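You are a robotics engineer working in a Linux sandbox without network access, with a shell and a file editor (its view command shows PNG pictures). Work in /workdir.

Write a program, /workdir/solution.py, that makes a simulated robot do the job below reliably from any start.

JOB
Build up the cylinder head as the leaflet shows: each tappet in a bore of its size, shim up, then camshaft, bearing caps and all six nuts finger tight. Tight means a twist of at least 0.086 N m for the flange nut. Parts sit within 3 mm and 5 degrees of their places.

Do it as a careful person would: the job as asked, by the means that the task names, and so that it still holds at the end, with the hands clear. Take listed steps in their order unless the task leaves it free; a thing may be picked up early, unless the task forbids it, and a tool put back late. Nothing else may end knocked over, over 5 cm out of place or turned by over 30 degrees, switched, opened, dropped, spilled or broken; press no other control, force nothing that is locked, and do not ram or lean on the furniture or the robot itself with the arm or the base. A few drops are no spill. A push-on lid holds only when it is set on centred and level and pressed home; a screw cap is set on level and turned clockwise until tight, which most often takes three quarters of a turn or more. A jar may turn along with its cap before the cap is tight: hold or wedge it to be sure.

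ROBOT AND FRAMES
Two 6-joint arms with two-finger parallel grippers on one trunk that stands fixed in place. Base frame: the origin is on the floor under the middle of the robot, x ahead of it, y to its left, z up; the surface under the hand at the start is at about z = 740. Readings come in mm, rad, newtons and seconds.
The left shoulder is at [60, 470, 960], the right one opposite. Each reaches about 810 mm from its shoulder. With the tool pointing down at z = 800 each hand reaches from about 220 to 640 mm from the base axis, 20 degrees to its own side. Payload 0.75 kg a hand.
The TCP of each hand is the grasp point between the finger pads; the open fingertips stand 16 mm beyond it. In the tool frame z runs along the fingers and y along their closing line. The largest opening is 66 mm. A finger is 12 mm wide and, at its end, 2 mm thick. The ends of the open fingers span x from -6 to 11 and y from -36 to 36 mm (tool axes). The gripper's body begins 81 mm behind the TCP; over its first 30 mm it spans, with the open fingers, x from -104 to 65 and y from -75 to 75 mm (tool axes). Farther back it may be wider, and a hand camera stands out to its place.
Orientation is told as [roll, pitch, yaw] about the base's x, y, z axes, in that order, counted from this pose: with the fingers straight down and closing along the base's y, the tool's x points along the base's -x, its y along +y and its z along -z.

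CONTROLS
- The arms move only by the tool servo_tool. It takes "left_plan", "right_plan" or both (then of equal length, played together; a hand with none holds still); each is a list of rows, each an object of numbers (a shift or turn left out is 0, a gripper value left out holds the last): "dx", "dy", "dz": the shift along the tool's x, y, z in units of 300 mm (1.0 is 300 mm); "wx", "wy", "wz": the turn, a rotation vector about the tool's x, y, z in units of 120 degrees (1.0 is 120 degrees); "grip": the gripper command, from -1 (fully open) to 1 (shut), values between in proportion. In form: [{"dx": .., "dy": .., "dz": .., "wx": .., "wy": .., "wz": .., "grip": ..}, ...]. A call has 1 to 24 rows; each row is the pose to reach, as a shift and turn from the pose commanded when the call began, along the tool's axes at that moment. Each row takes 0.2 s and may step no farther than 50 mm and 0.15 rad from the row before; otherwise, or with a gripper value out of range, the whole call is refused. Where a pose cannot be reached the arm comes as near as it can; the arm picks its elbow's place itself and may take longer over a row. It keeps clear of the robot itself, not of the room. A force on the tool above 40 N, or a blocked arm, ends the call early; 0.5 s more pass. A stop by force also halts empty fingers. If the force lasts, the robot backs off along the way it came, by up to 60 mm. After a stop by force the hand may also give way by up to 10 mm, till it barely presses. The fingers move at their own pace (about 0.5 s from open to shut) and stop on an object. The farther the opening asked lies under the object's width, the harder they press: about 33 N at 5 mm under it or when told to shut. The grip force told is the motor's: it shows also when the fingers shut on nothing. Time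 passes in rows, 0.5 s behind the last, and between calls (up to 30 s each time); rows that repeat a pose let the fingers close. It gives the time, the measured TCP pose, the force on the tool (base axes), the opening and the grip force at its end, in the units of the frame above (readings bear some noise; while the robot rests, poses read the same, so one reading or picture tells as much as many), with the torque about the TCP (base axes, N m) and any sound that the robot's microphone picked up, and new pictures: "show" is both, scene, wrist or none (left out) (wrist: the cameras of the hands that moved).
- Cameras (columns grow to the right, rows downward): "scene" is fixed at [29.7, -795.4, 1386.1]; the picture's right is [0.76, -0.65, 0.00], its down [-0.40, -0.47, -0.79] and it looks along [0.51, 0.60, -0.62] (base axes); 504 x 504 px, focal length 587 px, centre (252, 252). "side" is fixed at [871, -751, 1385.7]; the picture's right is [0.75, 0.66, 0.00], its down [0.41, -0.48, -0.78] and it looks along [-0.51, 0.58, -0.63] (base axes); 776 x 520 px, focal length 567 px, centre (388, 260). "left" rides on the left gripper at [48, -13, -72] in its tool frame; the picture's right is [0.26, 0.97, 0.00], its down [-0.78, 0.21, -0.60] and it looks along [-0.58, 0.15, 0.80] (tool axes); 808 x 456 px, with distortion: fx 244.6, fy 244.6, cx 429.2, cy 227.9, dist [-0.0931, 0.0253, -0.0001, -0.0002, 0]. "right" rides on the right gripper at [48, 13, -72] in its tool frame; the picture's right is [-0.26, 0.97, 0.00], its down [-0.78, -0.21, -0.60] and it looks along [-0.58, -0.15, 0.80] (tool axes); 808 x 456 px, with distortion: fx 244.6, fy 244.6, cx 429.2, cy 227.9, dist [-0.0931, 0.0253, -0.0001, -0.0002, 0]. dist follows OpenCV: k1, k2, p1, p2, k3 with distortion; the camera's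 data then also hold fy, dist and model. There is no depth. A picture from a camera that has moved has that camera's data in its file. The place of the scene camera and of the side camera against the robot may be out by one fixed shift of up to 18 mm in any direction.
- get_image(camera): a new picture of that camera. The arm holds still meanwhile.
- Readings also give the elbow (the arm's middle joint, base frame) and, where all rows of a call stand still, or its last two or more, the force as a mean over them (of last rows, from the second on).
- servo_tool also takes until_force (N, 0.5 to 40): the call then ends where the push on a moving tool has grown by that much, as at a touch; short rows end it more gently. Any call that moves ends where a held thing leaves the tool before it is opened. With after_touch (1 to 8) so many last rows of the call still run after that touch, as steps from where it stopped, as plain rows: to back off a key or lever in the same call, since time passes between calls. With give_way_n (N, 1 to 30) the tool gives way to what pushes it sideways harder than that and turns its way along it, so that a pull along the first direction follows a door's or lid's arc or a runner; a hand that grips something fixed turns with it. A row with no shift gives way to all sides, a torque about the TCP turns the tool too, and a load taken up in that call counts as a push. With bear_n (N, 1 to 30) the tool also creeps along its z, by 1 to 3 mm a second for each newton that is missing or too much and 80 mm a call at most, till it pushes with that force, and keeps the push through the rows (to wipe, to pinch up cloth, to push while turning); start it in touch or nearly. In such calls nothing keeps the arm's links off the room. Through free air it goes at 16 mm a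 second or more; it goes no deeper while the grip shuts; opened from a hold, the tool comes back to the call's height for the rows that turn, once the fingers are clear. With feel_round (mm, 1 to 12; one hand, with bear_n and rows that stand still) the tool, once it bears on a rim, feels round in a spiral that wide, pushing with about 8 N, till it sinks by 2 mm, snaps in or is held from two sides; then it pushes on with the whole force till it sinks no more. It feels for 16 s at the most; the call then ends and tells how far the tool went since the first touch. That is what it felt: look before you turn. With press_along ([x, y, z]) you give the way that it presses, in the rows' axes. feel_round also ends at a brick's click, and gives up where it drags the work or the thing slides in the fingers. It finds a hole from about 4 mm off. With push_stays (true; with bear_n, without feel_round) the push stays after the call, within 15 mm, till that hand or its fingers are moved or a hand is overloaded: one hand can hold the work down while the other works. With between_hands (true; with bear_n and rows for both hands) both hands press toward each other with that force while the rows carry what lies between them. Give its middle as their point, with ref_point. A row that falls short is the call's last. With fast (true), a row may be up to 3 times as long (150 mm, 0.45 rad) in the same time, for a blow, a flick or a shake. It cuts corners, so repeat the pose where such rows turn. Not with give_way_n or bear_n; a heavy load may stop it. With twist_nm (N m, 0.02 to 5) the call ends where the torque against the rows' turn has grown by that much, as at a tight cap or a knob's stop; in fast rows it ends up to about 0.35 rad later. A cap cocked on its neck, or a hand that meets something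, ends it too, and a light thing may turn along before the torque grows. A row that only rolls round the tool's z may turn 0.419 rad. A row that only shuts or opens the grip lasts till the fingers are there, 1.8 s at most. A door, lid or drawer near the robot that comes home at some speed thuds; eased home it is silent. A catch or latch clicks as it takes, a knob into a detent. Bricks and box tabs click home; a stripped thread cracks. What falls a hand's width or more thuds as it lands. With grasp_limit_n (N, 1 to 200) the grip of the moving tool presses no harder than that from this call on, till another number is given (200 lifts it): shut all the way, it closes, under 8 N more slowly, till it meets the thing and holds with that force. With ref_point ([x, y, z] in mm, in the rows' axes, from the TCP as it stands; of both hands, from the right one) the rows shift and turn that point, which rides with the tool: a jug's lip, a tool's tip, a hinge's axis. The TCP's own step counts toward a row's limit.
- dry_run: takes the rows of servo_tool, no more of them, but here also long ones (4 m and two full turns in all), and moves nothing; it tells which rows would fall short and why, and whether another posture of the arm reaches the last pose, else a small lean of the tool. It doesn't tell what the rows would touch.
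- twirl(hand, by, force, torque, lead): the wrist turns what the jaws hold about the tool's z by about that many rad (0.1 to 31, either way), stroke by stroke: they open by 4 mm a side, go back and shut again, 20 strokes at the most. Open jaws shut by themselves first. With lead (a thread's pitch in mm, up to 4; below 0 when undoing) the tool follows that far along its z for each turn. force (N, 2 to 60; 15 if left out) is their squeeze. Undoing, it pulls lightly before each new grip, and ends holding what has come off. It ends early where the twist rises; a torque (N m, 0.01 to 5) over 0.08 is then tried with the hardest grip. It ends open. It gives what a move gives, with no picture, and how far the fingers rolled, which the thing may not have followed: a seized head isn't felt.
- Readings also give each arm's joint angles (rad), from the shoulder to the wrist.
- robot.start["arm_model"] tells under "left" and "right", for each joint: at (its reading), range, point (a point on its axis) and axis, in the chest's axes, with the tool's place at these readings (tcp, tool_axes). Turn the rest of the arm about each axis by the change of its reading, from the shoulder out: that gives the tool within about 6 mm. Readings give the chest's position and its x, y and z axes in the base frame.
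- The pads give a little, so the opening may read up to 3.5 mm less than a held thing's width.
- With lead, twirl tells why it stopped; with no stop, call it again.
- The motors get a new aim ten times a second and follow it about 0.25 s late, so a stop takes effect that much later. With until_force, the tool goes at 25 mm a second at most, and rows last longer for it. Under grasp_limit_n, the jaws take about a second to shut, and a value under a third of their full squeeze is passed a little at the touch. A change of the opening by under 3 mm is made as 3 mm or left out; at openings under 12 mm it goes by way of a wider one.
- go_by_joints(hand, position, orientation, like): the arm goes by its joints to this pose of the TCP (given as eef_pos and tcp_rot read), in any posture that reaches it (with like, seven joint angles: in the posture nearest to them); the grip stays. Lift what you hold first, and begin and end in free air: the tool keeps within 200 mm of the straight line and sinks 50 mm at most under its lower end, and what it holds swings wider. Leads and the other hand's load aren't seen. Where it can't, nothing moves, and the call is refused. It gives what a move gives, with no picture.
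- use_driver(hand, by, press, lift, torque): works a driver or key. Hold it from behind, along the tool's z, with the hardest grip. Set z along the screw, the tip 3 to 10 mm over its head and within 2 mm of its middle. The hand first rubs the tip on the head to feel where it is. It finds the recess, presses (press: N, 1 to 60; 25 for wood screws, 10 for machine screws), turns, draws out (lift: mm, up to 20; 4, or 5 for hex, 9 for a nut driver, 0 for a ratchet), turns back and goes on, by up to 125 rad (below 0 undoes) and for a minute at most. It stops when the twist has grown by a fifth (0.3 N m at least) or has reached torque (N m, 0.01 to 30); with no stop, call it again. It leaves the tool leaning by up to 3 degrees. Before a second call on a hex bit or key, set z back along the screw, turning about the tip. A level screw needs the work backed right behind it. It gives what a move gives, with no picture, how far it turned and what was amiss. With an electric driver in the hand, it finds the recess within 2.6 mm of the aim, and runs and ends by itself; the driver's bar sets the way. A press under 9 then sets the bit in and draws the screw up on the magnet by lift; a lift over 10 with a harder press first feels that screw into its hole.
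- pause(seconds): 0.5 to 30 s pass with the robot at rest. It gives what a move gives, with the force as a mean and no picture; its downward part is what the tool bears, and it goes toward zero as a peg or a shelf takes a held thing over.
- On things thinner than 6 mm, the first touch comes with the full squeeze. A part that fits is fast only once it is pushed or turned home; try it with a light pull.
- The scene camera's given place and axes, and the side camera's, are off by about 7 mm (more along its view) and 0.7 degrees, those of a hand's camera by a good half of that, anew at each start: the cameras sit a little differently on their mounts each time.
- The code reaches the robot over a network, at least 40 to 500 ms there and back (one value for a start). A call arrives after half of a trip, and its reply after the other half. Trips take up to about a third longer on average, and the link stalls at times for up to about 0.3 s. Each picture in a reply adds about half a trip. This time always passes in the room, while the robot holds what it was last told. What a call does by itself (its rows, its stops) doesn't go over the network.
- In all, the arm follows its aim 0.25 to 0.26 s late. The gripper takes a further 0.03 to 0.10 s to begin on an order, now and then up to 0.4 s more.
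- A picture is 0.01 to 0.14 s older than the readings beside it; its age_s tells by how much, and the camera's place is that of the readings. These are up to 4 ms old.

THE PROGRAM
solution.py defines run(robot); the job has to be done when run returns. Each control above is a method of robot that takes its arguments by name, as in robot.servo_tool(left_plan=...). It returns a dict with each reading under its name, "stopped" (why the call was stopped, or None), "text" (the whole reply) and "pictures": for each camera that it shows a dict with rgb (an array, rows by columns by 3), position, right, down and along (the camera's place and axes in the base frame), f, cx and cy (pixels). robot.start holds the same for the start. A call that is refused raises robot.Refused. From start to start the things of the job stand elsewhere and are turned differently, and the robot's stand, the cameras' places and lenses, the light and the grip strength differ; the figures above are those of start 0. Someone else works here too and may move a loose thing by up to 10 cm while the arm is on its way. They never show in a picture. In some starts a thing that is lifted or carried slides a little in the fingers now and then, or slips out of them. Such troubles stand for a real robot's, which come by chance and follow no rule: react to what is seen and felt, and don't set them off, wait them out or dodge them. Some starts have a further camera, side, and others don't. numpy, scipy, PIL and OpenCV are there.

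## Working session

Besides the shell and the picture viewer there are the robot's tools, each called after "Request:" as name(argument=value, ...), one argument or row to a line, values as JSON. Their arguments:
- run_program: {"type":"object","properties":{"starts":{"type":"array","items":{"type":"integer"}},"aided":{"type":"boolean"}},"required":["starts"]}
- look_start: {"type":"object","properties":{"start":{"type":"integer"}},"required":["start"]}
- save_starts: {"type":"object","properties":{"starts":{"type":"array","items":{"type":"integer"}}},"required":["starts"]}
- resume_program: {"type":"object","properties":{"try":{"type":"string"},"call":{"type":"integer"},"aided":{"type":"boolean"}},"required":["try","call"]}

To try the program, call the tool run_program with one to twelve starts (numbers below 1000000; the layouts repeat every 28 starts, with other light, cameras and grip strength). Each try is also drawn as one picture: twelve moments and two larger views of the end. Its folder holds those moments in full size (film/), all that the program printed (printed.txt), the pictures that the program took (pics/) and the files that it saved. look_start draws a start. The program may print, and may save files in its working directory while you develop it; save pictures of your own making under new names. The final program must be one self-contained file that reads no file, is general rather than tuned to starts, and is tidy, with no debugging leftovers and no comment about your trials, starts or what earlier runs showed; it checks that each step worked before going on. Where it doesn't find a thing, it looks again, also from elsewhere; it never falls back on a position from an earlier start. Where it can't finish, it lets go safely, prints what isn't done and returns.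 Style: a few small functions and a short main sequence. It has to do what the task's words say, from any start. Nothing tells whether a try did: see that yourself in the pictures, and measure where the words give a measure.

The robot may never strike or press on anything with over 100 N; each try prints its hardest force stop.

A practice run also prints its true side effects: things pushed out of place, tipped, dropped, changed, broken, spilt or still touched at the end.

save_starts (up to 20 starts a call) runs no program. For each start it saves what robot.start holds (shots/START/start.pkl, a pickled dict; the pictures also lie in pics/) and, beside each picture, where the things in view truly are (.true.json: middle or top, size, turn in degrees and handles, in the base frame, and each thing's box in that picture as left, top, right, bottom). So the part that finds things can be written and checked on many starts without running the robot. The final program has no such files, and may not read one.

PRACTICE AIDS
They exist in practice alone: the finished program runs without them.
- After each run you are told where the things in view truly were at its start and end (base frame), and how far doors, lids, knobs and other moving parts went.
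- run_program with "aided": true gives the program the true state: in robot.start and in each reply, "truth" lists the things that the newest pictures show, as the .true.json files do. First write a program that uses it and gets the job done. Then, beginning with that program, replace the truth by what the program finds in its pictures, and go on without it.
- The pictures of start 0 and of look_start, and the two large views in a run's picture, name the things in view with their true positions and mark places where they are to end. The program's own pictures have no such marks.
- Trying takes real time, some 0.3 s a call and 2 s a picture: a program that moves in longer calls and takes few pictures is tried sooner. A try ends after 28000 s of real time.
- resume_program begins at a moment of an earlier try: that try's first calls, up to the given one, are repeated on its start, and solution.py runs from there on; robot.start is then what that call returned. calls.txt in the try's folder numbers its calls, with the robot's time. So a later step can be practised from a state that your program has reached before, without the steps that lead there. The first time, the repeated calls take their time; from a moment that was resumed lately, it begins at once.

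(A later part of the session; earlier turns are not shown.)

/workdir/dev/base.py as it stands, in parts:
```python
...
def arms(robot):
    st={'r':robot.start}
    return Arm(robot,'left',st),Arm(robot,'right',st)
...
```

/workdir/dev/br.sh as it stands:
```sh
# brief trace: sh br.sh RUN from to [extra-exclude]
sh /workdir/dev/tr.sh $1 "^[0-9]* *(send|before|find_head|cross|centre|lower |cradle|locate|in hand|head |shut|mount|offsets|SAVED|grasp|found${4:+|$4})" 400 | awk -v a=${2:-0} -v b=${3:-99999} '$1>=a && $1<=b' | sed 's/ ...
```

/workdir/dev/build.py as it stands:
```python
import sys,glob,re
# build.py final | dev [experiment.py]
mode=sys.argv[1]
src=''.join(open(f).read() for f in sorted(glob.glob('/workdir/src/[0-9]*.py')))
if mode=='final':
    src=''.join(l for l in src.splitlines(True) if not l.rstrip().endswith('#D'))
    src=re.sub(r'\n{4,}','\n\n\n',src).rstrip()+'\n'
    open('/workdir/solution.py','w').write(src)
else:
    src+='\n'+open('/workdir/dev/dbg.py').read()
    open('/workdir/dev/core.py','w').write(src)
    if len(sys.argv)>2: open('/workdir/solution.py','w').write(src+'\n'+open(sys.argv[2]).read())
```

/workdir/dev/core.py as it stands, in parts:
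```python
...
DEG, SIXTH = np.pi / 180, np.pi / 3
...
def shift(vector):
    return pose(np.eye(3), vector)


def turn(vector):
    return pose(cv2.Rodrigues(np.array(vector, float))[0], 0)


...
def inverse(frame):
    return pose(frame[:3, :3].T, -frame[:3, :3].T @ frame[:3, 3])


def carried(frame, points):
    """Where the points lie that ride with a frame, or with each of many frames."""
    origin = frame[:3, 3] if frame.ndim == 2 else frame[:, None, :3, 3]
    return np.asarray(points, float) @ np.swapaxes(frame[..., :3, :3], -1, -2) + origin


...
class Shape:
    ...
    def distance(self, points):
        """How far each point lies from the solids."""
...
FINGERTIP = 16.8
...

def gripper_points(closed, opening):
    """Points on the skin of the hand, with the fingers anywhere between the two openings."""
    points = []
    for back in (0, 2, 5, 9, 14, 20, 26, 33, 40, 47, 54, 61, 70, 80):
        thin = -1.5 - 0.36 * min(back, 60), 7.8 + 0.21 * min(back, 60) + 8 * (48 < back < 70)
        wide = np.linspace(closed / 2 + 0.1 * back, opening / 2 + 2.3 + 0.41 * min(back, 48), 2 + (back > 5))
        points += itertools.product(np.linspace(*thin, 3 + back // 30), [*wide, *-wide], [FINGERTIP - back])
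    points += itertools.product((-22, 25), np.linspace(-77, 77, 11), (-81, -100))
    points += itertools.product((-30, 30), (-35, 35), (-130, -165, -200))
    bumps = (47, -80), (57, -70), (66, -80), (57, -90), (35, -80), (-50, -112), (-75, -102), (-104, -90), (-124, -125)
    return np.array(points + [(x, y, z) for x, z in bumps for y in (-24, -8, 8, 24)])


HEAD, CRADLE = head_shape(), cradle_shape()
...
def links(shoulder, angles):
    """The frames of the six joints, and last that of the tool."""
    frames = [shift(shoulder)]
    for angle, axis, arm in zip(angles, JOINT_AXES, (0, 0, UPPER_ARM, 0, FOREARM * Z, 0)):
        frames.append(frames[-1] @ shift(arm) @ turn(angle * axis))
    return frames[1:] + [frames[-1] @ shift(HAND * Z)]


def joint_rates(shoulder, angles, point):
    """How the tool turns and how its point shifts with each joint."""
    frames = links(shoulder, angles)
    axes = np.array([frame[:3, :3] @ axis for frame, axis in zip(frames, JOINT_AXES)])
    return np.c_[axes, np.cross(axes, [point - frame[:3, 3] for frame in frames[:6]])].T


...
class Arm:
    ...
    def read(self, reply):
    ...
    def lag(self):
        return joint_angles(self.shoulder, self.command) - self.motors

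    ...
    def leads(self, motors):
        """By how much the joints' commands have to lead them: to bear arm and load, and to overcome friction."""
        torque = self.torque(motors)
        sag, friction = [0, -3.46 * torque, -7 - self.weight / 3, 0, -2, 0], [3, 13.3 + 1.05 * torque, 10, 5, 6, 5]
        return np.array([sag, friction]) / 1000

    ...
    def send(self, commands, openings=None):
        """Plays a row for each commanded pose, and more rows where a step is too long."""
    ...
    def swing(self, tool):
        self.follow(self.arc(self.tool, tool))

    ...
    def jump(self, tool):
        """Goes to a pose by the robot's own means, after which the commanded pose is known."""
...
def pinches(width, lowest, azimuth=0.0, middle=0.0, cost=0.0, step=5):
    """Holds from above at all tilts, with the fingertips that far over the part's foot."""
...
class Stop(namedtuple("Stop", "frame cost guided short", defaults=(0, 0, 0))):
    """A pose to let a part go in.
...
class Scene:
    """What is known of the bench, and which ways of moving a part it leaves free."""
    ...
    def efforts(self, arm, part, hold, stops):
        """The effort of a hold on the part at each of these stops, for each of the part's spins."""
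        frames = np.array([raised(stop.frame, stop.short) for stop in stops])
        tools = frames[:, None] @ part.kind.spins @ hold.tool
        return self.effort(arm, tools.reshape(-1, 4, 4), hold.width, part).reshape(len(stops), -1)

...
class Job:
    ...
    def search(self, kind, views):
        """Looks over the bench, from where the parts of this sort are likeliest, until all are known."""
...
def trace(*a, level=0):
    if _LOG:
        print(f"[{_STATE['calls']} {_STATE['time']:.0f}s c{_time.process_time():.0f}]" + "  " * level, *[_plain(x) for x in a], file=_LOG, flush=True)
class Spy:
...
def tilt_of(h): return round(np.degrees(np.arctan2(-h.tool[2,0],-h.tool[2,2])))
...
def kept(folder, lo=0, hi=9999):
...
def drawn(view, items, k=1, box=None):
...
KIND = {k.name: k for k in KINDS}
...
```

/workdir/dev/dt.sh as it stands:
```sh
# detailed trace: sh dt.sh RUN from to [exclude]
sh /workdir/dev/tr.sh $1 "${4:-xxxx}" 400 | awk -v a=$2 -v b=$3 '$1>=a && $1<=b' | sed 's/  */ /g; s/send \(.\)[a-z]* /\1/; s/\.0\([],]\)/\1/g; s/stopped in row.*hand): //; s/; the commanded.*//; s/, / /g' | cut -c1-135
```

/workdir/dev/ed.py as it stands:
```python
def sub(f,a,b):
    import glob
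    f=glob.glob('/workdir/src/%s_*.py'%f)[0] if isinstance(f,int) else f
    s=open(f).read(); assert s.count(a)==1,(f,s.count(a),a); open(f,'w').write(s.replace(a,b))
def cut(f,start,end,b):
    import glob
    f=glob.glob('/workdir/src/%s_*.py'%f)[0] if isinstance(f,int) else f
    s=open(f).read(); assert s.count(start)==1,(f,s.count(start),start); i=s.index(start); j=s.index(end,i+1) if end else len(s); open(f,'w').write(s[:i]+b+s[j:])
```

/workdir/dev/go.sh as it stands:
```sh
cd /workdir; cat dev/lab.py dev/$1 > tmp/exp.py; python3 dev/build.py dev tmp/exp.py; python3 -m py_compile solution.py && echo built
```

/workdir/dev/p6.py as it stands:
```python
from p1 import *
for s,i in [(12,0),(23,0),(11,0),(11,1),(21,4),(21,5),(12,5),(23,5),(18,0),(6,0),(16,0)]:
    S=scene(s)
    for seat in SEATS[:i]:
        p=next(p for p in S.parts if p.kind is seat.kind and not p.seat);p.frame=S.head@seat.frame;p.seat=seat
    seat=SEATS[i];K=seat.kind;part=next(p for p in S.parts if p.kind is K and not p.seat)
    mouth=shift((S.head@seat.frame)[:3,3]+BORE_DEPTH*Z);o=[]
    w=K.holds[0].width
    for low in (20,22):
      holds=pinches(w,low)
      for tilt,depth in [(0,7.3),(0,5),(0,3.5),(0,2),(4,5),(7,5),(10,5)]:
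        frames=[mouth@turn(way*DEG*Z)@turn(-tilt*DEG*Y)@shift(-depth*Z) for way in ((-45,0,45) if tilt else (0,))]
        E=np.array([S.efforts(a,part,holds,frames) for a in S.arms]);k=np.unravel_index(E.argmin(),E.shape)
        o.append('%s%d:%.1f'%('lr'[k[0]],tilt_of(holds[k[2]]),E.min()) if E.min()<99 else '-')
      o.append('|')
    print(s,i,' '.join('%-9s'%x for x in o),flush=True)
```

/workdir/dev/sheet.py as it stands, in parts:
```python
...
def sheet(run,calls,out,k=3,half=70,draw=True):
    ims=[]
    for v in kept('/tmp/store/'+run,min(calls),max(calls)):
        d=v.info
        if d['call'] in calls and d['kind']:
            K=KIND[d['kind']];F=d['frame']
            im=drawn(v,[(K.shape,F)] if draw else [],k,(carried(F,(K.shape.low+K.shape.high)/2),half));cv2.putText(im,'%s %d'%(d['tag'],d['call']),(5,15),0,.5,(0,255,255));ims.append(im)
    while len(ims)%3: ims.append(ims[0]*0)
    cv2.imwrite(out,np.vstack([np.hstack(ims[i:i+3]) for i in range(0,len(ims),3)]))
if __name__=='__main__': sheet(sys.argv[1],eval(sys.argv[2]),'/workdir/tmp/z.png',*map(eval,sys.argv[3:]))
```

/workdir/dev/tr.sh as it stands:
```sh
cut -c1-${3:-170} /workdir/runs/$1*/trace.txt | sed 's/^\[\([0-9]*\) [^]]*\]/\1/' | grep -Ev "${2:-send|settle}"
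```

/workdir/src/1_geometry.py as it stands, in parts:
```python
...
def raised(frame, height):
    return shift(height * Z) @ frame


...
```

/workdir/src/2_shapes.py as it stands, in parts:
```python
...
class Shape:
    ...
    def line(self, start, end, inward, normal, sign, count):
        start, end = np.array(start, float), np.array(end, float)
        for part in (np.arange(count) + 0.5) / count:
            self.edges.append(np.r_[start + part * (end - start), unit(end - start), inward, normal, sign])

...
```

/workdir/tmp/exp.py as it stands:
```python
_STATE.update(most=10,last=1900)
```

```bash
cd /workdir && sh dev/dt.sh 028_start29 330 359 "cross" | cut -c1-125; grep offsets runs/028_start29/trace.txt
```

```text
330 l2 at [395.6 -42.6 846.6] e [4 2 -34 -2 13 -3] q [-955 1002 658 -124 1309 638] w 26.7 F [-9 12.7 -0.7] 
330 lower [-1.1 0.8 8] push 1.88 0
331 l2 at [397.1 -43.9 845.2] e [3 -1 -26 -0 9 -4] q [-954 1016 636 -126 1317 638] w 26.7 F [-11.7 13.6 -0.4] 
331 lower [0.4 -0.6 6.7] push 0.94 0
332 l2 at [396.5 -43.5 843.1] e [4 -24 -6 -1 9 -3] q [-954 1017 641 -125 1313 638] w 26.7 F [9.9 -14.5 5.4] 
332 lower [-0.3 -0.1 4.5] push 0.47 0
333 l2 at [396.5 -43.5 843.2] e [5 -17 -10 -2 11 -0] q [-954 1011 653 -125 1304 637] w 26.7 F [11 -17.3 6.4] 
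333 lower [-0.2 -0.2 4.6] push 2.55 0
334 l2 at [396.6 -43.6 843] e [5 -15 -8 -1 8 0] q [-954 1009 657 -126 1299 637] w 26.7 F [8.7 -15.2 8.3] 
334 lower [-0.1 -0.4 4.4] push 4.43 0
335 l2 at [396.7 -43.6 843] e [5 -20 4 -1 2 1] q [-954 1009 656 -126 1300 638] w 26.7 F [7.9 -14.3 8.3] 
335 lower [0 -0.4 4.4] push 4.83 1
336 l2 at [396.6 -43.6 843] e [3 -1 -21 -1 7 -1] q [-954 1009 657 -126 1299 637] w 26.7 F [3.5 -6.7 6.5] 
336 lower [-0.1 -0.4 4.4] push 5.23 2
337 l2 at [396.5 -43.8 843.3] e [7 -13 -9 -0 16 1] q [-954 998 678 -127 1281 639] w 26.5 F [13.1 -20 7.7] 
337 lower [0 -0.8 4.7] push 5.88 3
338 l2 at [396.5 -43.9 843.3] e [-0 -19 3 -1 11 -4] q [-955 996 683 -126 1277 638] w 26.5 F [13.7 -19.1 7.7] 
338 lower [0.1 -0.9 4.7] push 6.27 4
339 l2 at [396.5 -43.8 843.4] e [8 -14 -2 -2 14 4] q [-954 992 690 -126 1271 638] w 26.5 F [8.8 -16.5 4.3] 
339 lower [0.1 -0.9 4.8] push 6.76 5
340 l2 at [396.5 -44 843.4] e [8 -19 9 2 15 5] q [-954 985 704 -130 1257 640] w 26.5 F [15 -24.3 7] 
340 lower [0.1 -1.4 4.8] push 7.2 6
341 l2 at [396.4 -44.2 843.6] e [-0 -16 3 4 23 -4] q [-954 977 721 -132 1243 642] w 26.5 F [13.9 -22.4 6] 
341 lower [0.1 -1.7 5] push 7.76 7
342 l2 at [396.4 -44.2 843.8] e [10 -16 5 5 26 7] q [-953 973 729 -134 1236 643] w 26.5 F [17.5 -31.5 7] 
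342 lower [0.1 -1.9 5.1] push 8.33 8
343 !! stopped the force on the tool passed its limit at 40 N (the readings are from after the stop)
343 l2 at [396 -44.5 844.3] e [11 -19 13 6 31 7] q [-953 961 752 -136 1214 644] w 26.5 F [0.9 -1.1 -0.8] the force on the too
343 TROUBLE the force on the tool passed its limit at 40 N (the readings are from after the stop)
345 l6 at [397.8 -46.6 899.6] e [0 -37 -5 -1 -1 1] q [-954 919 650 -130 1331 626] w 26.5 F [-0.9 0.4 -4.2] 
346 PLAN small tappet [395.3 -41.4 852.5] right 1.08 tilt 15
346 STOP seat [396.4 -42.5 804.6] lean 0.0 0 hand 10.0
347 l5 at [393.9 -40 941.5] e [-0 2 -34 2 9 -3] q [-953 909 527 -127 1482 608] w 26.5 F [-8.7 13.2 -4.5] 
348 l1 at [391.4 -34.9 941.4] e [-2 -7 -17 1 6 4] q [-953 930 481 -122 1543 618] w 26.5 F [-5.9 9.1 -2.6] 
349 l8 at [396.9 -42.2 870.6] e [-0 1 -19 -9 7 3] q [-953 976 630 -122 1351 637] w 26.5 F [2.2 -2.5 2.2] 
350 in hand (91 0.98) [0.1 -6 -0 -0.6 -0 -0.5] w 26.5 lean 5.91 TRUE [401 -42 851] yaw 110.0 tilt 6 off [-4. 0.8 -1. ]
350 head (235 0.9) [-0.1 -0.1 0.1 0.3 -0.3 0.2]
351 l6 at [396.8 -42.2 854.5] e [4 -58 9 -9 -13 8] q [-931 900 846 -202 1145 694] w 26.5 F [9.8 -13.6 -1] 
352 in hand (93 1.0) [0.1 -6.2 -0 -0.7 0 -0.3] w 26.5 lean 0.49 TRUE [400 -44 835] yaw 109.0 tilt 1 off [-3.2 1.7 -1.4]
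352 head (211 0.87) [-0.2 -0 0.1 0.5 -0.2 0.2]
352 centre [-0.3 0 -5.1]
353 in hand (93 1.0) [0.1 -6.2 -0 -0.7 0 -0.3] w 26.5 lean 0.48 TRUE [400 -44 835] yaw 109.0 tilt 1 off [-3.2 1.9 -1.3]
353 head (211 0.87) [-0.2 -0 0.1 0.5 -0.2 0.2]
353 centre [-0.3 0 -5.1]
354 l2 at [396.5 -43.4 854.1] e [-1 -57 12 -3 -11 2] q [-932 898 851 -207 1136 695] w 26.5 F [8.7 -12.2 -2.1] 
354 lower [0.1 -1.4 14.9] push 1.55 0
355 l2 at [396 -43 853.4] e [4 -54 8 1 -5 3] q [-930 891 869 -213 1121 703] w 26.5 F [9.6 -14.6 -0.2] 
355 lower [-0.5 -1.3 14.3] push 2.91 0
356 l2 at [395.9 -43.2 853.7] e [6 -49 6 4 -1 4] q [-930 885 881 -218 1108 707] w 26.5 F [10.3 -16 -0.1] 
356 lower [-0.5 -1.7 14.5] push 5.16 0
357 l2 at [395.5 -43.2 854.2] e [9 -44 3 5 5 8] q [-930 876 897 -220 1093 707] w 26.5 F [10.7 -18.4 0.2] 
357 lower [-0.8 -2 15.1] push 7.73 0
358 l2 at [395.5 -43.3 854.4] e [11 -42 4 8 9 9] q [-929 870 909 -225 1081 712] w 26.5 F [12.1 -22.3 0.6] 
358 lower [-0.7 -2.3 15.3] push 9.89 0
359 in hand (93 1.0) [0.1 -6.2 -0 -0.8 0 -0.3] w 26.5 lean 1.7 TRUE [399 -46 835] yaw 110.0 tilt 1 off [-3.3 2.1 -1.4]
359 head (207 0.86) [-0.2 -0 0 0.5 0 0.3]
359 lowered [0.3 -1.6 0.1 2.3 -0.5 15.3]
359 TROUBLE the small tappet would not go down
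[22 30s c3] offsets [0 0.2 -0.3 1.7 2 -0.9] [399.6 -105.9 812.7] 90.45
[35 56s c4] offsets [0.9 -0 0.1 -1.3 0 2.5] [396.6 -108.4 811.9] 90.23
```

```bash
cd /workdir && ls runs/028_start29/pics | grep -v json | awk -F_ '$1>=322 && $1<=380' | tr '\n' ' '; cat > dev/vw.py <<'E'
import sys
from core import *
# vw.py RUN calls... : full hand views with head + part overlay
run=sys.argv[1];calls=list(map(int,sys.argv[2:]));ims=[]
for v in kept('/tmp/store/'+run,min(calls),max(calls)):
    d=v.info
    if d['call'] in calls:
        im=drawn(v,[(KIND[d['kind']].shape,d['frame'])] if d['kind'] else [],1);cv2.putText(im,'%s %d'%(d['tag'],d['call']),(5,15),0,.5,(0,255,255));ims.append(im)
        S=Scene([],d['head']);P=gripper_points(d['opening'],d['opening']);W=carried(d['tool'],P);g=HEAD.distance(carried(inverse(d['head']),W));k=g.argmin()
        print(d['call'],'gap to head',g[k].round(1),'tool pt',P[k].round(1),'head pt',carried(inverse(d['head']),W[k]).round(1))
if len(ims)%2 and len(ims)>1: ims.append(ims[0]*0)
cv2.imwrite('/workdir/tmp/z.png',np.vstack([np.hstack(ims[i:i+2]) for i in range(0,len(ims),2)]))
E
dev/py vw.py 028_start29 352 359
```

```text
323_right.png 326_right.png 330_right.png 333_right.png 334_right.png 342_right.png 345_right.png 350_left.png 354_left.png 359_left.png 362_left.png 367_left.png 369_left.png 370_left.png 352 gap to head 0.5 tool pt [ 16.2 -24.6 -23.2] head pt [88.  24.2 60.5]
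359 gap to head 0.7 tool pt [ 16.2  24.6 -23.2] head pt [ 87.7 -23.6  59.8]
```

View /workdir/tmp/z.png

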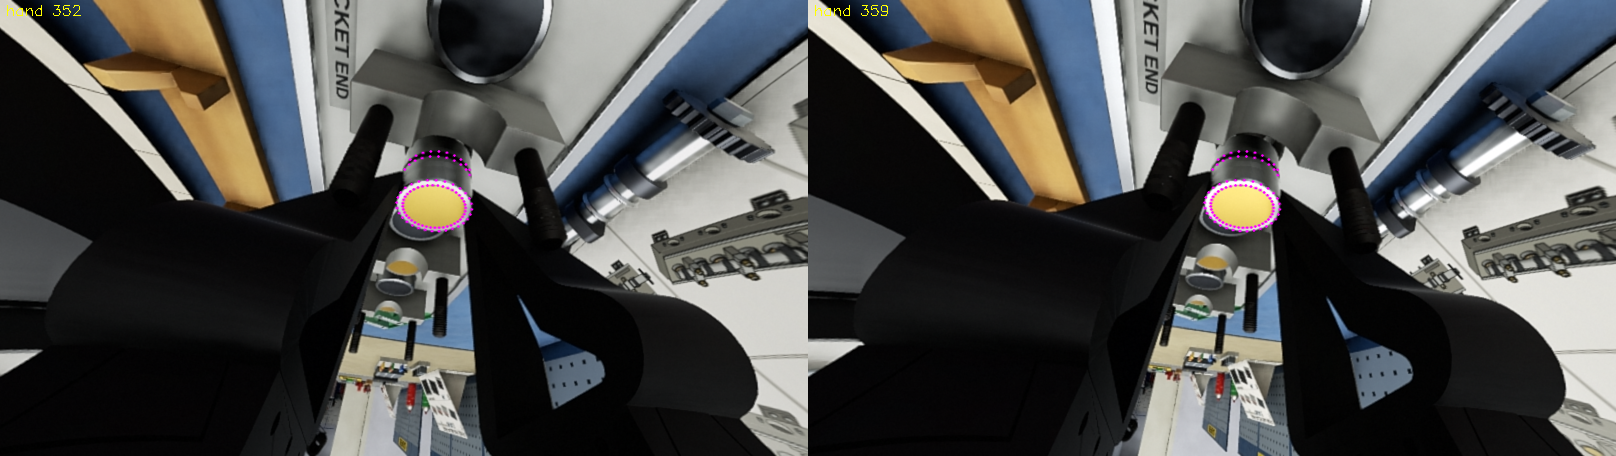

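```bash
cd /workdir && cat > tmp/e.py <<'E'
from ed import *
cut(2,'def gripper_points(','    points += itertools.product((-22, 25)','''def gripper_points(closed, opening):
    """Points on the skin of the hand, with the fingers anywhere between the two openings."""
    points = []
    for back in (0, 2, *range(5, 58, 4), 63, 69, 80):
        thin = -1.5 - 0.36 * min(back, 60), 7.8 + 0.21 * min(back, 60) + 8 * (48 < back < 70)
        wide = closed / 2 + 0.1 * back, opening / 2 + 2.3 + 0.41 * min(back, 48)
        ticks = [np.linspace(low, high, 2 + int((high - low) / 5)) for low, high in (thin, wide)]
        points += [(x, way * y, FINGERTIP - back) for x, y, way in itertools.product(*ticks, (-1, 1))
                   if x in thin or y in wide]
''')
s=open('/workdir/dev/p6.py').read()
s=s[:s.index('    for low in')]+'''    for low in (20,22):
      holds=pinches(w,low)
      for tilt,depth in [(0,7.3),(0,5),(0,3.5),(0,2),(4,5),(7,5),(10,5),(12,4)]:
        stops=[Stop(mouth@shift(-depth*Z)@turn(way*DEG*Z)@turn(-tilt*DEG*Y)) for way in (range(-90,91,15) if tilt else (0,))]
        E=np.array([[S.efforts(a,part,h,stops).min(1)+h.cost/4 for h in holds] for a in S.arms]);k=np.unravel_index(E.argmin(),E.shape)
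        o.append('%s%d:%.1f'%('lr'[k[0]],tilt_of(holds[k[1]]),E.min()) if E.min()<99 else '-')
      o.append('|')
    print(s,i,' '.join('%-8s'%x for x in o),flush=True)
'''
open('/workdir/dev/p6.py','w').write(s)
E
dev/py ../tmp/e.py; python3 dev/build.py dev; dev/py p6.py; dev/py -c "
from core import *
print(len(gripper_points(28,33)))"
```

```text
12 0 -        -        -        -        -        r30:2.5  r25:1.1  r25:0.2  |        -        -        -        -        r35:2.7  r30:1.3  r25:0.3  r-20:0.1 |       
23 0 -        -        -        -        -        r30:2.4  r20:0.6  r20:0.1  |        -        -        -        -        r35:2.7  r25:1.3  r20:0.2  r-20:0.1 |       
11 0 -        -        -        r10:2.3  r10:1.6  r10:0.1  r5:0.1   r20:0.1  |        -        r10:3.2  r10:2.3  r10:0.9  r10:1.8  r10:0.1  r10:0.1  r-20:0.1 |       
11 1 -        -        -        -        -        r30:2.5  r25:1.1  r25:0.2  |        -        -        -        -        r35:2.7  r30:1.3  r25:0.3  r-20:0.1 |       
21 4 r45:0.8  r50:0.4  r50:0.4  r45:0.4  r-40:0.3 r-40:0.3 r-35:0.3 l25:0.2  |        r50:0.4  r50:0.4  r45:0.4  r45:0.3  r-40:0.3 r-40:0.3 l35:0.3  l25:0.2  |       
21 5 -        -        -        l30:2.3  l25:1.1  l25:0.5  l20:0.2  l20:0.1  |        -        -        l25:2.1  l25:2.1  l35:0.9  l20:0.3  l20:0.1  l20:0.1  |       
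12 5 -        r55:1.8  r55:1.4  r55:1.4  l30:1.1  l40:0.5  l30:0.3  l20:0.1  |        r55:2.0  r55:1.4  r55:1.4  r55:1.3  l35:0.9  l30:0.4  l25:0.2  l20:0.1  |       
23 5 r45:0.4  r50:0.4  r50:0.4  r45:0.3  r-40:0.3 r-35:0.3 r-35:0.3 l30:0.2  |        r50:0.4  r45:0.3  r45:0.3  r45:0.3  r-40:0.3 r-35:0.3 r-30:0.2 l30:0.2  |       
18 0 l45:0.7  l50:0.4  l50:0.4  l50:0.4  l45:0.3  l-40:0.3 r10:0.1  r20:0.1  |        l50:0.4  l50:0.4  l50:0.4  l50:0.4  l45:0.3  l-40:0.3 r10:0.1  r20:0.1  |       
6 0 r5:2.6   r5:2.6   r10:1.6  r10:0.8  r5:0.3   r5:0.1   r5:0.1   r20:0.1  |        r5:2.6   r10:1.2  r10:0.8  r10:0.4  r5:0.1   r5:0.1   r10:0.1  r20:0.1  |       
16 0 r5:0.1   r0:0.1   r0:0.1   r5:0.1   r0:0.1   r5:0.1   r5:0.0   r5:0.0   |        r-5:0.1  r5:0.1   r5:0.1   r5:0.1   r0:0.1   r5:0.1   r5:0.0   r15:0.0  |       
828
```

```bash
cd /workdir && sh dev/br.sh 028_start39 | cut -c1-100
```

```text
45 PLAN large tappet [495.2 168.4 742.5] left 6.44 tilt 50
62 STOP relay [564.3 -68.6 812.5] lean 0.0 0 hand 50.0
77 lowered [-0 -1.1 -0.4 0.2 -0.5 0.7]
79 PLAN large tappet [564.5 -69 813.5] right 4.38 tilt 20
96 STOP relay [562.6 -240.6 812.5] lean 0.0 0 hand 20.0
111 lowered [-0.2 -0 -0.5 0.2 -1.3 0.8]
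113 PLAN large tappet [564.2 -240.4 812.9] right 3.16 tilt 5
132 STOP seat [596.2 -180.8 805.2] lean 4.0 2.5 hand 6.67
163 lowered [0.3 0 0.1 1.3 -5.1 22]
163 TROUBLE the large tappet would not go down
164 PLAN large tappet [600.5 -179.7 827.4] right 3.35 tilt 10
164 STOP seat [596.2 -180.8 805.2] lean 4.0 2.5 hand 6.67
184 lowered [-0.6 0.5 1 0.5 -0.7 2.3]
187 inspect (70, 1.0) [0.2 -0.1 0.1 0.1 -0.5 -0.9] T[600, -176, 811] 0
187 PLAN large tappet [472.7 235.3 743] left 7.91 tilt 50
204 STOP relay [564.3 -68.6 812.5] lean 0.0 0 hand 50.0
208 TROUBLE the large tappet has slid in the fingers
209 PLAN large tappet [564.2 -67.7 832.3] right 5.87 tilt 25
209 STOP relay [564.3 -68.6 812.5] lean 0.0 0 hand 49.74
223 lowered [-0.5 -0.1 -0.1 1 -0.5 0.7]
225 PLAN large tappet [564.8 -69.4 813.7] right 5.88 tilt 25
238 TROUBLE the fingers missed the large tappet
239 PLAN large tappet [564.7 -69.1 813.1] right 5.88 tilt 25
261 STOP seat [597.1 -88.8 805.2] lean 10.0 2.5 hand 25.98
275 lowered [0.1 0.3 0.5 1.6 -3.9 15.9]
275 TROUBLE the large tappet would not go down
276 PLAN large tappet [599.1 -87.6 821.3] right 5.88 tilt 25
276 STOP seat [597.1 -88.8 805.2] lean 10.0 2.5 hand 25.98
301 lowered [0 1 -0.4 0 -1.2 0.6]
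304 inspect (43, 0.88) [-9.6 2.4 -23.8 0.2 -1 8.1] T[599, -83, 820] 11
304 PLAN large tappet [598.1 -88.6 805.3] right 7.83 tilt 25
321 STOP seat [597.1 -88.8 805.2] lean 10.0 2.5 hand 25.98
335 TROUBLE the large tappet has slid in the fingers
336 PLAN large tappet [598.1 -88.7 807.4] right 8.78 tilt 10
336 STOP seat [597.1 -88.8 805.2] lean 10.0 2.5 hand 19.56
360 lowered [-0.8 -0.8 -0.6 0.5 -1.2 0.3]
363 inspect (57, 0.89) [-0.6 -0.2 -0 0.6 -0.5 -1.2] T[600, -84, 811] 0
363 PLAN large tappet [531.9 255 742.6] left 1.89 tilt 40
381 STOP seat [598 3.2 805.2] lean 0.0 0 hand 40.0
401 lowered [0.4 0 -0.2 -1.1 -0.1 -0.6]
404 inspect (72, 0.94) [-0.1 0 -0 0.1 -0.2 -0] T[600, 8, 811] 0
404 PLAN small tappet [555.1 187.7 741] left 3.34 tilt 50
423 STOP relay [564.3 -68.6 812.5] lean 0.0 0 hand 50.0
434 lowered [-0.8 0.1 0.3 1.7 -1.1 14.4]
434 TROUBLE the small tappet would not go down
435 PLAN small tappet [565.3 -70.1 827.2] right 1.28 tilt -20
435 STOP relay [564.3 -68.6 812.5] lean 0.0 0 hand 50.0
456 lowered [-0.2 -0.6 -0.3 1.1 0.4 0.5]
458 PLAN small tappet [565.6 -68.7 813.3] right 1.27 tilt 20
474 STOP seat [595.6 -233 805.2] lean 0.0 0 hand 20.0
489 lowered [-0 0.5 -0.4 -0.1 -0.1 -0.2]
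492 inspect (72, 1.0) [-0.2 -0.1 0 -0.3 0.1 -0.1] T[600, -228, 811] 0
492 PLAN small tappet [614.9 207.6 740.8] left 3.4 tilt 30
508 !! stopped the held thing left the tool
508 TROUBLE the held thing left the tool
509 LOST small tappet [615.1 208.5 782.2] T[619, 248, 758] 90
520 PLAN small tappet [592.1 274.8 741] left 3.38 tilt 30
535 STOP relay [565.1 11.4 812.5] lean 0.0 0 hand 30.0
547 lowered [0.3 0.3 0.1 1.4 0.1 11.2]
547 TROUBLE the small tappet would not go down
548 PLAN small tappet [566 10.2 823.5] right 1.81 tilt -40
548 STOP relay [565.1 11.4 812.5] lean 0.0 0 hand 30.0
562 lowered [0.1 -0.2 -0.1 0.8 0.9 0.3]
573 PLAN small tappet [566.4 11.6 813.3] right 1.86 tilt -40
584 TROUBLE the fingers missed the small tappet
596 PLAN small tappet [566.2 11.3 813.1] right 1.86 tilt -40
606 TROUBLE the fingers missed the small tappet
618 PLAN small tappet [566.3 11.4 812.5] right 1.86 tilt -40
629 TROUBLE the fingers missed the small tappet
```

```bash
cd /workdir && sh dev/dt.sh 028_start39 425 434 "cross|head |in hand" | cut -c1-120; sh dev/dt.sh 028_start39 574 584 "cross|head |in hand" | cut -c1-120;  sh dev/dt.sh 028_start39 136 150 "cross|head |in hand" | cut -c1-120
```

```text
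425 l10 at [555.4 -64.8 942.4] e [-0 -9 -15 -6 -6 6] q [-851 973 619 248 735 -460] w 26.2 F [-10.5 11.2 -2.3] 
426 l8 at [555.8 -63.1 870.8] e [1 -9 -0 11 -7 -14] q [-848 1026 751 315 565 -542] w 26.2 F [2.5 -2.4 2.1] 
428 l5 at [557.4 -64.1 855.8] e [3 -12 -11 -5 -11 2] q [-846 1060 733 310 553 -556] w 26.2 F [-6.5 7.4 1.1] 
429 centre [-0.1 1.4 -6.7]
430 l2 at [558 -63 855.6] e [3 -29 2 -7 -7 4] q [-844 1057 738 309 550 -554] w 26.2 F [4.5 -6.1 -0.4] 
430 centre [-0.7 0.3 -6.4]
431 l2 at [557.6 -62.3 853.3] e [1 -31 5 -1 -12 -4] q [-843 1058 742 307 549 -552] w 26.2 F [5.1 -5.4 -0.3] 
431 lower [0.2 0.5 9.1] push 0.0 0
432 l2 at [557.6 -62.1 854.7] e [4 -22 -22 -10 1 10] q [-843 1058 734 298 560 -544] w 26.2 F [-7.3 7.6 -0.8] 
432 lower [-0 0.8 10.4] push 3.35 0
433 l2 at [558.3 -64.5 860.5] e [-2 -15 -17 -3 -1 -1] q [-845 1059 718 300 567 -545] w 26.2 F [-8.6 10.5 0.4] 
433 lower [1 -1.8 16.4] push 11.26 0
434 lowered [-0.8 0.1 0.3 1.7 -1.1 14.4]
434 TROUBLE the small tappet would not go down
574 l20 at [329.9 430.9 1029.8] e [2 -20 0 2 -5 -2] q [-171 -510 2198 44 1115 -285] w 66.0 F [4.6 -1 3.3] 
575 r24 at [542.8 -216.9 1032.9] e [0 -19 -13 -10 2 0] q [593 347 1274 -308 1045 -1193] w 35.5 F [-7.2 -5.5 -2.6] 
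576 r20 at [553.6 14.2 914.9] e [-1 -18 -18 -12 6 -1] q [909 1036 511 -495 1035 -2343] w 35.5 F [-8.4 -12.1 -0.4] 
577 r3 at [552.6 11.9 879.4] e [-7 -26 12 -16 -13 4] q [909 1049 599 -520 964 -2281] w 35.5 F [1.1 2.4 1.9] 
578 r1 at [552.4 11.8 876.8] e [-6 -27 6 -16 -8 4] q [909 1050 605 -519 958 -2281] w 56.5 F [-6.7 -7.1 0.3] 
579 locate (70 0.97) [-0 0 0 -0.1 0.1 -1]
580 r1 at [551.7 11 872.5] e [-7 -29 -2 -14 -5 2] q [909 1052 613 -521 955 -2279] w 36.5 F [-0.3 -0.2 0.7] 
581 r4 at [552 11.5 841.9] e [-6 -27 10 -21 -12 13] q [908 1081 659 -546 885 -2233] w 36.5 F [1 1.9 2.2] 
582 locate (71 0.99) [-0 0 -0 0.3 0.2 1]
582 centre [3.8 -2.1 1.4]
583 r2 at [555.3 11.2 837.1] e [-8 -22 -9 -14 2 2] q [904 1098 642 -546 881 -2238] w 36.5 F [-8.2 -11.5 1.7] 
583 centre [0.6 -1.7 6.2]
584 locate (72 1.0) [0 0 -0 -0.1 0 -0.2]
584 grasp error [-0.2 1 0.3 4 1.8 -4.5] TRUE [568 16 827] yaw -46.0 tilt 0 off [-1.8 -4.7 -0.4]
584 TROUBLE the fingers missed the small tappet
137 r5 at [593.5 -179.3 850.7] e [-5 -8 -1 4 -5 -7] q [502 997 651 27 1330 -1021] w 31.5 F [1.1 1.1 2.1] 
138 centre [0.5 -0.4 -4.4]
139 centre [0.5 -0.3 -4.4]
140 r2 at [595.3 -179.7 849.2] e [-3 -11 -10 4 3 -4] q [499 1015 620 27 1347 -1023] w 31.5 F [-13.6 -6.8 -0.9] 
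140 centre [-1.1 0.1 -3]
141 r2 at [593.8 -179.3 845.3] e [2 -17 -4 4 -2 2] q [501 1015 634 26 1338 -1022] w 31.5 F [5.5 2.9 1.9] 
141 centre [0.5 -0.2 1]
142 r2 at [593.8 -179.4 845.3] e [-4 -10 -13 5 -0 -4] q [501 1015 634 26 1337 -1023] w 31.5 F [-8.4 -5.4 0.1] 
142 centre [0.5 -0.1 1]
143 r2 at [595.2 -178.9 845.5] e [-3 -13 -5 4 -0 -5] q [501 1020 624 27 1339 -1022] w 31.5 F [-2.1 -1.3 0.8] 
143 centre [-1 -0.7 0.7]
144 r2 at [594.8 -179.9 845.5] e [-2 -18 -6 2 2 -2] q [499 1019 625 29 1342 -1025] w 31.5 F [-8.1 -3.8 -1.6] 
145 r2 at [594.1 -179.7 840.8] e [2 -22 1 5 -5 1] q [501 1022 634 26 1333 -1022] w 31.5 F [8.6 3.5 4.4] 
145 lower [-0.2 -0.3 4.8] push 0.0 0
146 r2 at [596.4 -177.9 847.5] e [2 -12 -9 4 1 0] q [502 1032 593 26 1358 -1020] w 31.5 F [-13.3 -7.6 -1.5] 
146 lower [2.2 1.7 11.6] push 8.75 0
147 r2 at [595.3 -178.7 845] e [-3 -33 3 4 2 -2] q [501 1035 594 27 1361 -1023] w 31.5 F [5.3 2.9 -0.6] 
147 lower [0.9 0.8 9] push 4.37 0
148 r2 at [593.9 -179.3 843.4] e [-0 -36 -6 4 8 0] q [501 1033 604 27 1360 -1022] w 31.5 F [8 4.7 -1.4] 
148 lower [-0.7 0 7.5] push 2.19 1
149 r2 at [594.2 -179.5 842.9] e [2 -30 -6 3 6 1] q [501 1030 612 27 1352 -1022] w 31.5 F [15.5 7.2 4.3] 
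149 lower [-0.3 -0.1 6.9] push 3.67 1
150 r2 at [593.9 -179.6 843.1] e [3 -25 -9 3 4 2] q [501 1027 616 27 1350 -1022] w 31.5 F [-5.6 -4 -2.7] 
150 lower [-0.6 -0.2 7.2] push 5.87 1
```

```bash
cd /workdir && cat > dev/j1.py <<'E'
import re,sys,glob,numpy as np
import matplotlib; matplotlib.use('Agg'); import matplotlib.pyplot as plt
E
python3 -c "import matplotlib" 2>&1; cat > dev/j1.py <<'E'
import re,sys,glob,numpy as np,cv2
def rows(run):
    L=open('/tmp/store/%s/trace.txt'%run).read().split('\n');out=[];last={}
    for i,l in enumerate(L):
        m=re.search(r'^\[(\d+) .*send (\w+) (\d+) at \[(.*?)\] e \[(.*?)\] q \[(.*?)\] w (\S+)',l)
        if not m: continue
        f=lambda s:np.array(s.split(),float)
        r=dict(call=int(m[1]),side=m[2],n=int(m[3]),at=f(m[4]),e=f(m[5]),q=f(m[6]),w=float(m[7]),prev=L[i-1],next=L[i+1])
        r['b']=last.get(m[2]);last[m[2]]=r;out.append(r)
    return out
if __name__=='__main__':
  S=250;im=np.full((S*6,S*6,3),255,np.uint8)
  for k,run in enumerate(sorted(glob.glob('/tmp/store/%s*'%sys.argv[1]))):
    R=[r for r in rows(run.split('/')[-1]) if r['n']==2 and 'centre' in r['prev'] and r['w']!=0]
    for j in range(6):
        o=np.array([j*S,k*S]);c=o+S//2
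        cv2.rectangle(im,tuple(o),tuple(o+S),(0,0,0));cv2.line(im,(c[0],o[1]),(c[0],o[1]+S),(200,200,200));cv2.line(im,(o[0],c[1]),(o[0]+S,c[1]),(200,200,200))
        sc=(10,3,4,5,5,5)[j];mid=(0,-30,-5,0,0,0)[j]
        cv2.putText(im,'%s j%d +-%d'%(run[-2:],j,S/2/sc),tuple(o+[4,14]),0,.45,(0,0,0))
        for r in R:
            dq=r['q'][j]-r['b']['q'][j];x=r['e'][j]+dq-mid
            cv2.circle(im,tuple((c+np.clip([(x+np.random.uniform(-.4,.4))*sc,-(dq+np.random.uniform(-.4,.4))*sc],-S/2,S/2)).astype(int)),2,(0,0,220) if r['side']=='left' else (200,80,0),-1)
  cv2.imwrite('/workdir/tmp/z.png',im)
E
dev/py j1.py 028
```

```text
Traceback (most recent call last):
  File "<string>", line 1, in <module>
    import matplotlib
ModuleNotFoundError: No module named 'matplotlib'
```

View /workdir/tmp/z.png

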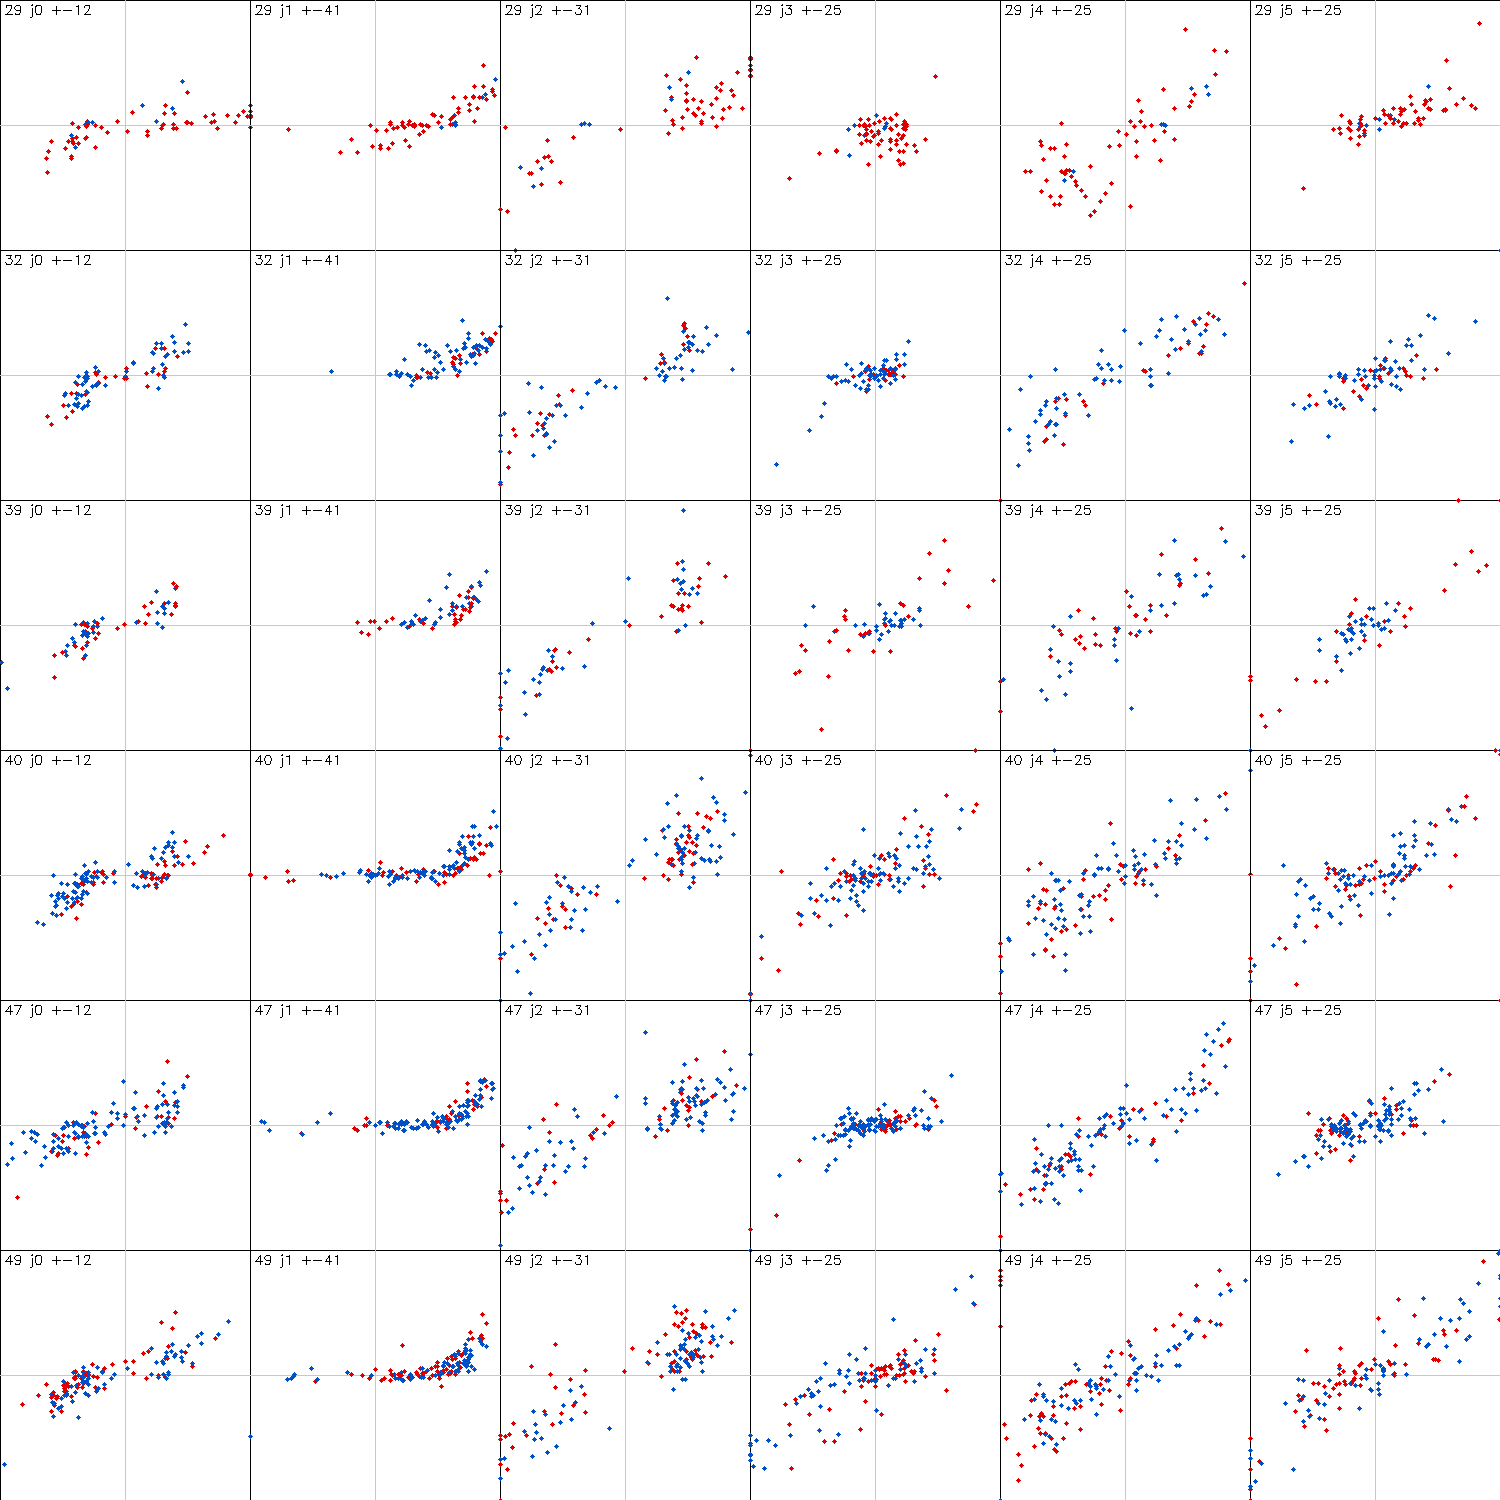

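```bash
cd /workdir && cat > dev/y5.py <<'E'
def run(robot):
    robot=Spy(robot);job=Job(robot)
    for a in job.arms: a.jump(a.parking)
    a=job.arms[1];log=[]
    def rec(tag):
        r=a.reply;J=joint_rates(a.shoulder,a.motors,a.reading[:3,3]);tau=-J.T@np.r_[np.array(r['right_moment'])*1000,r['right_wrist_force']]/1000
        log.append((tag,a.motors.copy(),a.lag.copy(),tau,np.array(r['right_wrist_force']),np.array(r['right_moment'])))
    q=np.array([0.5,0.9,0.62,0.2,0.9,-0.5])
    T=links(a.shoulder,q)[-1];a.swing(raised(T,20));a.swing(T);rec('in')
    def cmd(lag,n=2): a.send([links(a.shoulder,a.motors+lag)[-1]]*n)
    cmd(a.leads(a.motors)[0]);rec('mid')
    for i in range(14): a.send([a.command]*2);rec('same2')
    for i in range(8): a.read(robot.pause(seconds=0.5));rec('pause')
    for i in range(8): a.send([a.command]*6);rec('same6')
    for i in range(8): a.send([a.command]);rec('same1')
    for j in (4,0,3,1):
        for s in ((1,1,1,1,-1,-1,-1,-1,1,-1,1,-1) if j!=1 else (1,)*10):
            sag,fr=a.leads(a.motors);lag=sag.copy();lag[j]+=s*(fr[j]+(.0015,.003,0,.005,.005)[j]);cmd(lag);rec('j%d%+d'%(j,s))
    _pickle.dump(log,open('log.pkl','wb'))
E
sh dev/go.sh y5.py
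```

```text
built
```

Request:
run_program(
  starts=[39],
  aided=true,
)

```text
start 39: the program ran to its end; ended at 101 s after 89 calls; force stops 0; side effects: none; picture: runs/029_start39/film.png
truly, at the start (base frame, mm): large tappet middle [531.0, 259.0, 757.0], turned -71.0 degrees; small tappet middle [554.0, 193.0, 757.0], turned -71.0 degrees; large tappet middle [496.0, 173.0, 757.0], turned -71.0 degrees; small tappet middle [590.0, 279.0, 757.0], turned -71.0 degrees; large tappet middle [473.0, 239.0, 757.0], turned -71.0 degrees; small tappet middle [613.0, 213.0, 757.0], turned -71.0 degrees; camshaft middle [458.0, -117.0, 780.0], turned -91.0 degrees; bearing cap middle [628.0, -371.0, 754.0], turned -98.0 degrees; bearing cap middle [620.0, -429.0, 754.0], turned -98.0 degrees; bearing cap middle [612.0, -486.0, 754.0], turned -98.0 degrees; flange nut middle [550.0, -361.0, 750.0], turned -98.0 degrees; flange nut middle [504.0, -355.0, 750.0], turned -98.0 degrees; flange nut middle [542.0, -418.0, 750.0], turned -98.0 degrees; flange nut middle [496.0, -412.0, 750.0], turned -98.0 degrees; flange nut middle [534.0, -476.0, 750.0], turned -98.0 degrees; flange nut middle [488.0, -469.0, 750.0], turned -98.0 degrees
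truly, at the end (base frame, mm): large tappet middle [531.0, 259.0, 757.0], turned -71.0 degrees; small tappet middle [554.0, 193.0, 757.0], turned -71.0 degrees; large tappet middle [496.0, 173.0, 757.0], turned -71.0 degrees; small tappet middle [590.0, 279.0, 757.0], turned -71.0 degrees; large tappet middle [473.0, 239.0, 757.0], turned -71.0 degrees; small tappet middle [613.0, 213.0, 757.0], turned -71.0 degrees; camshaft middle [458.0, -117.0, 780.0], turned -91.0 degrees; bearing cap middle [628.0, -371.0, 754.0], turned -98.0 degrees; bearing cap middle [620.0, -429.0, 754.0], turned -98.0 degrees; bearing cap middle [612.0, -486.0, 754.0], turned -98.0 degrees; flange nut middle [550.0, -361.0, 750.0], turned -98.0 degrees; flange nut middle [504.0, -355.0, 750.0], turned -98.0 degrees; flange nut middle [542.0, -418.0, 750.0], turned -98.0 degrees; flange nut middle [496.0, -412.0, 750.0], turned -98.0 degrees; flange nut middle [534.0, -476.0, 750.0], turned -98.0 degrees; flange nut middle [488.0, -469.0, 750.0], turned -98.0 degrees
```

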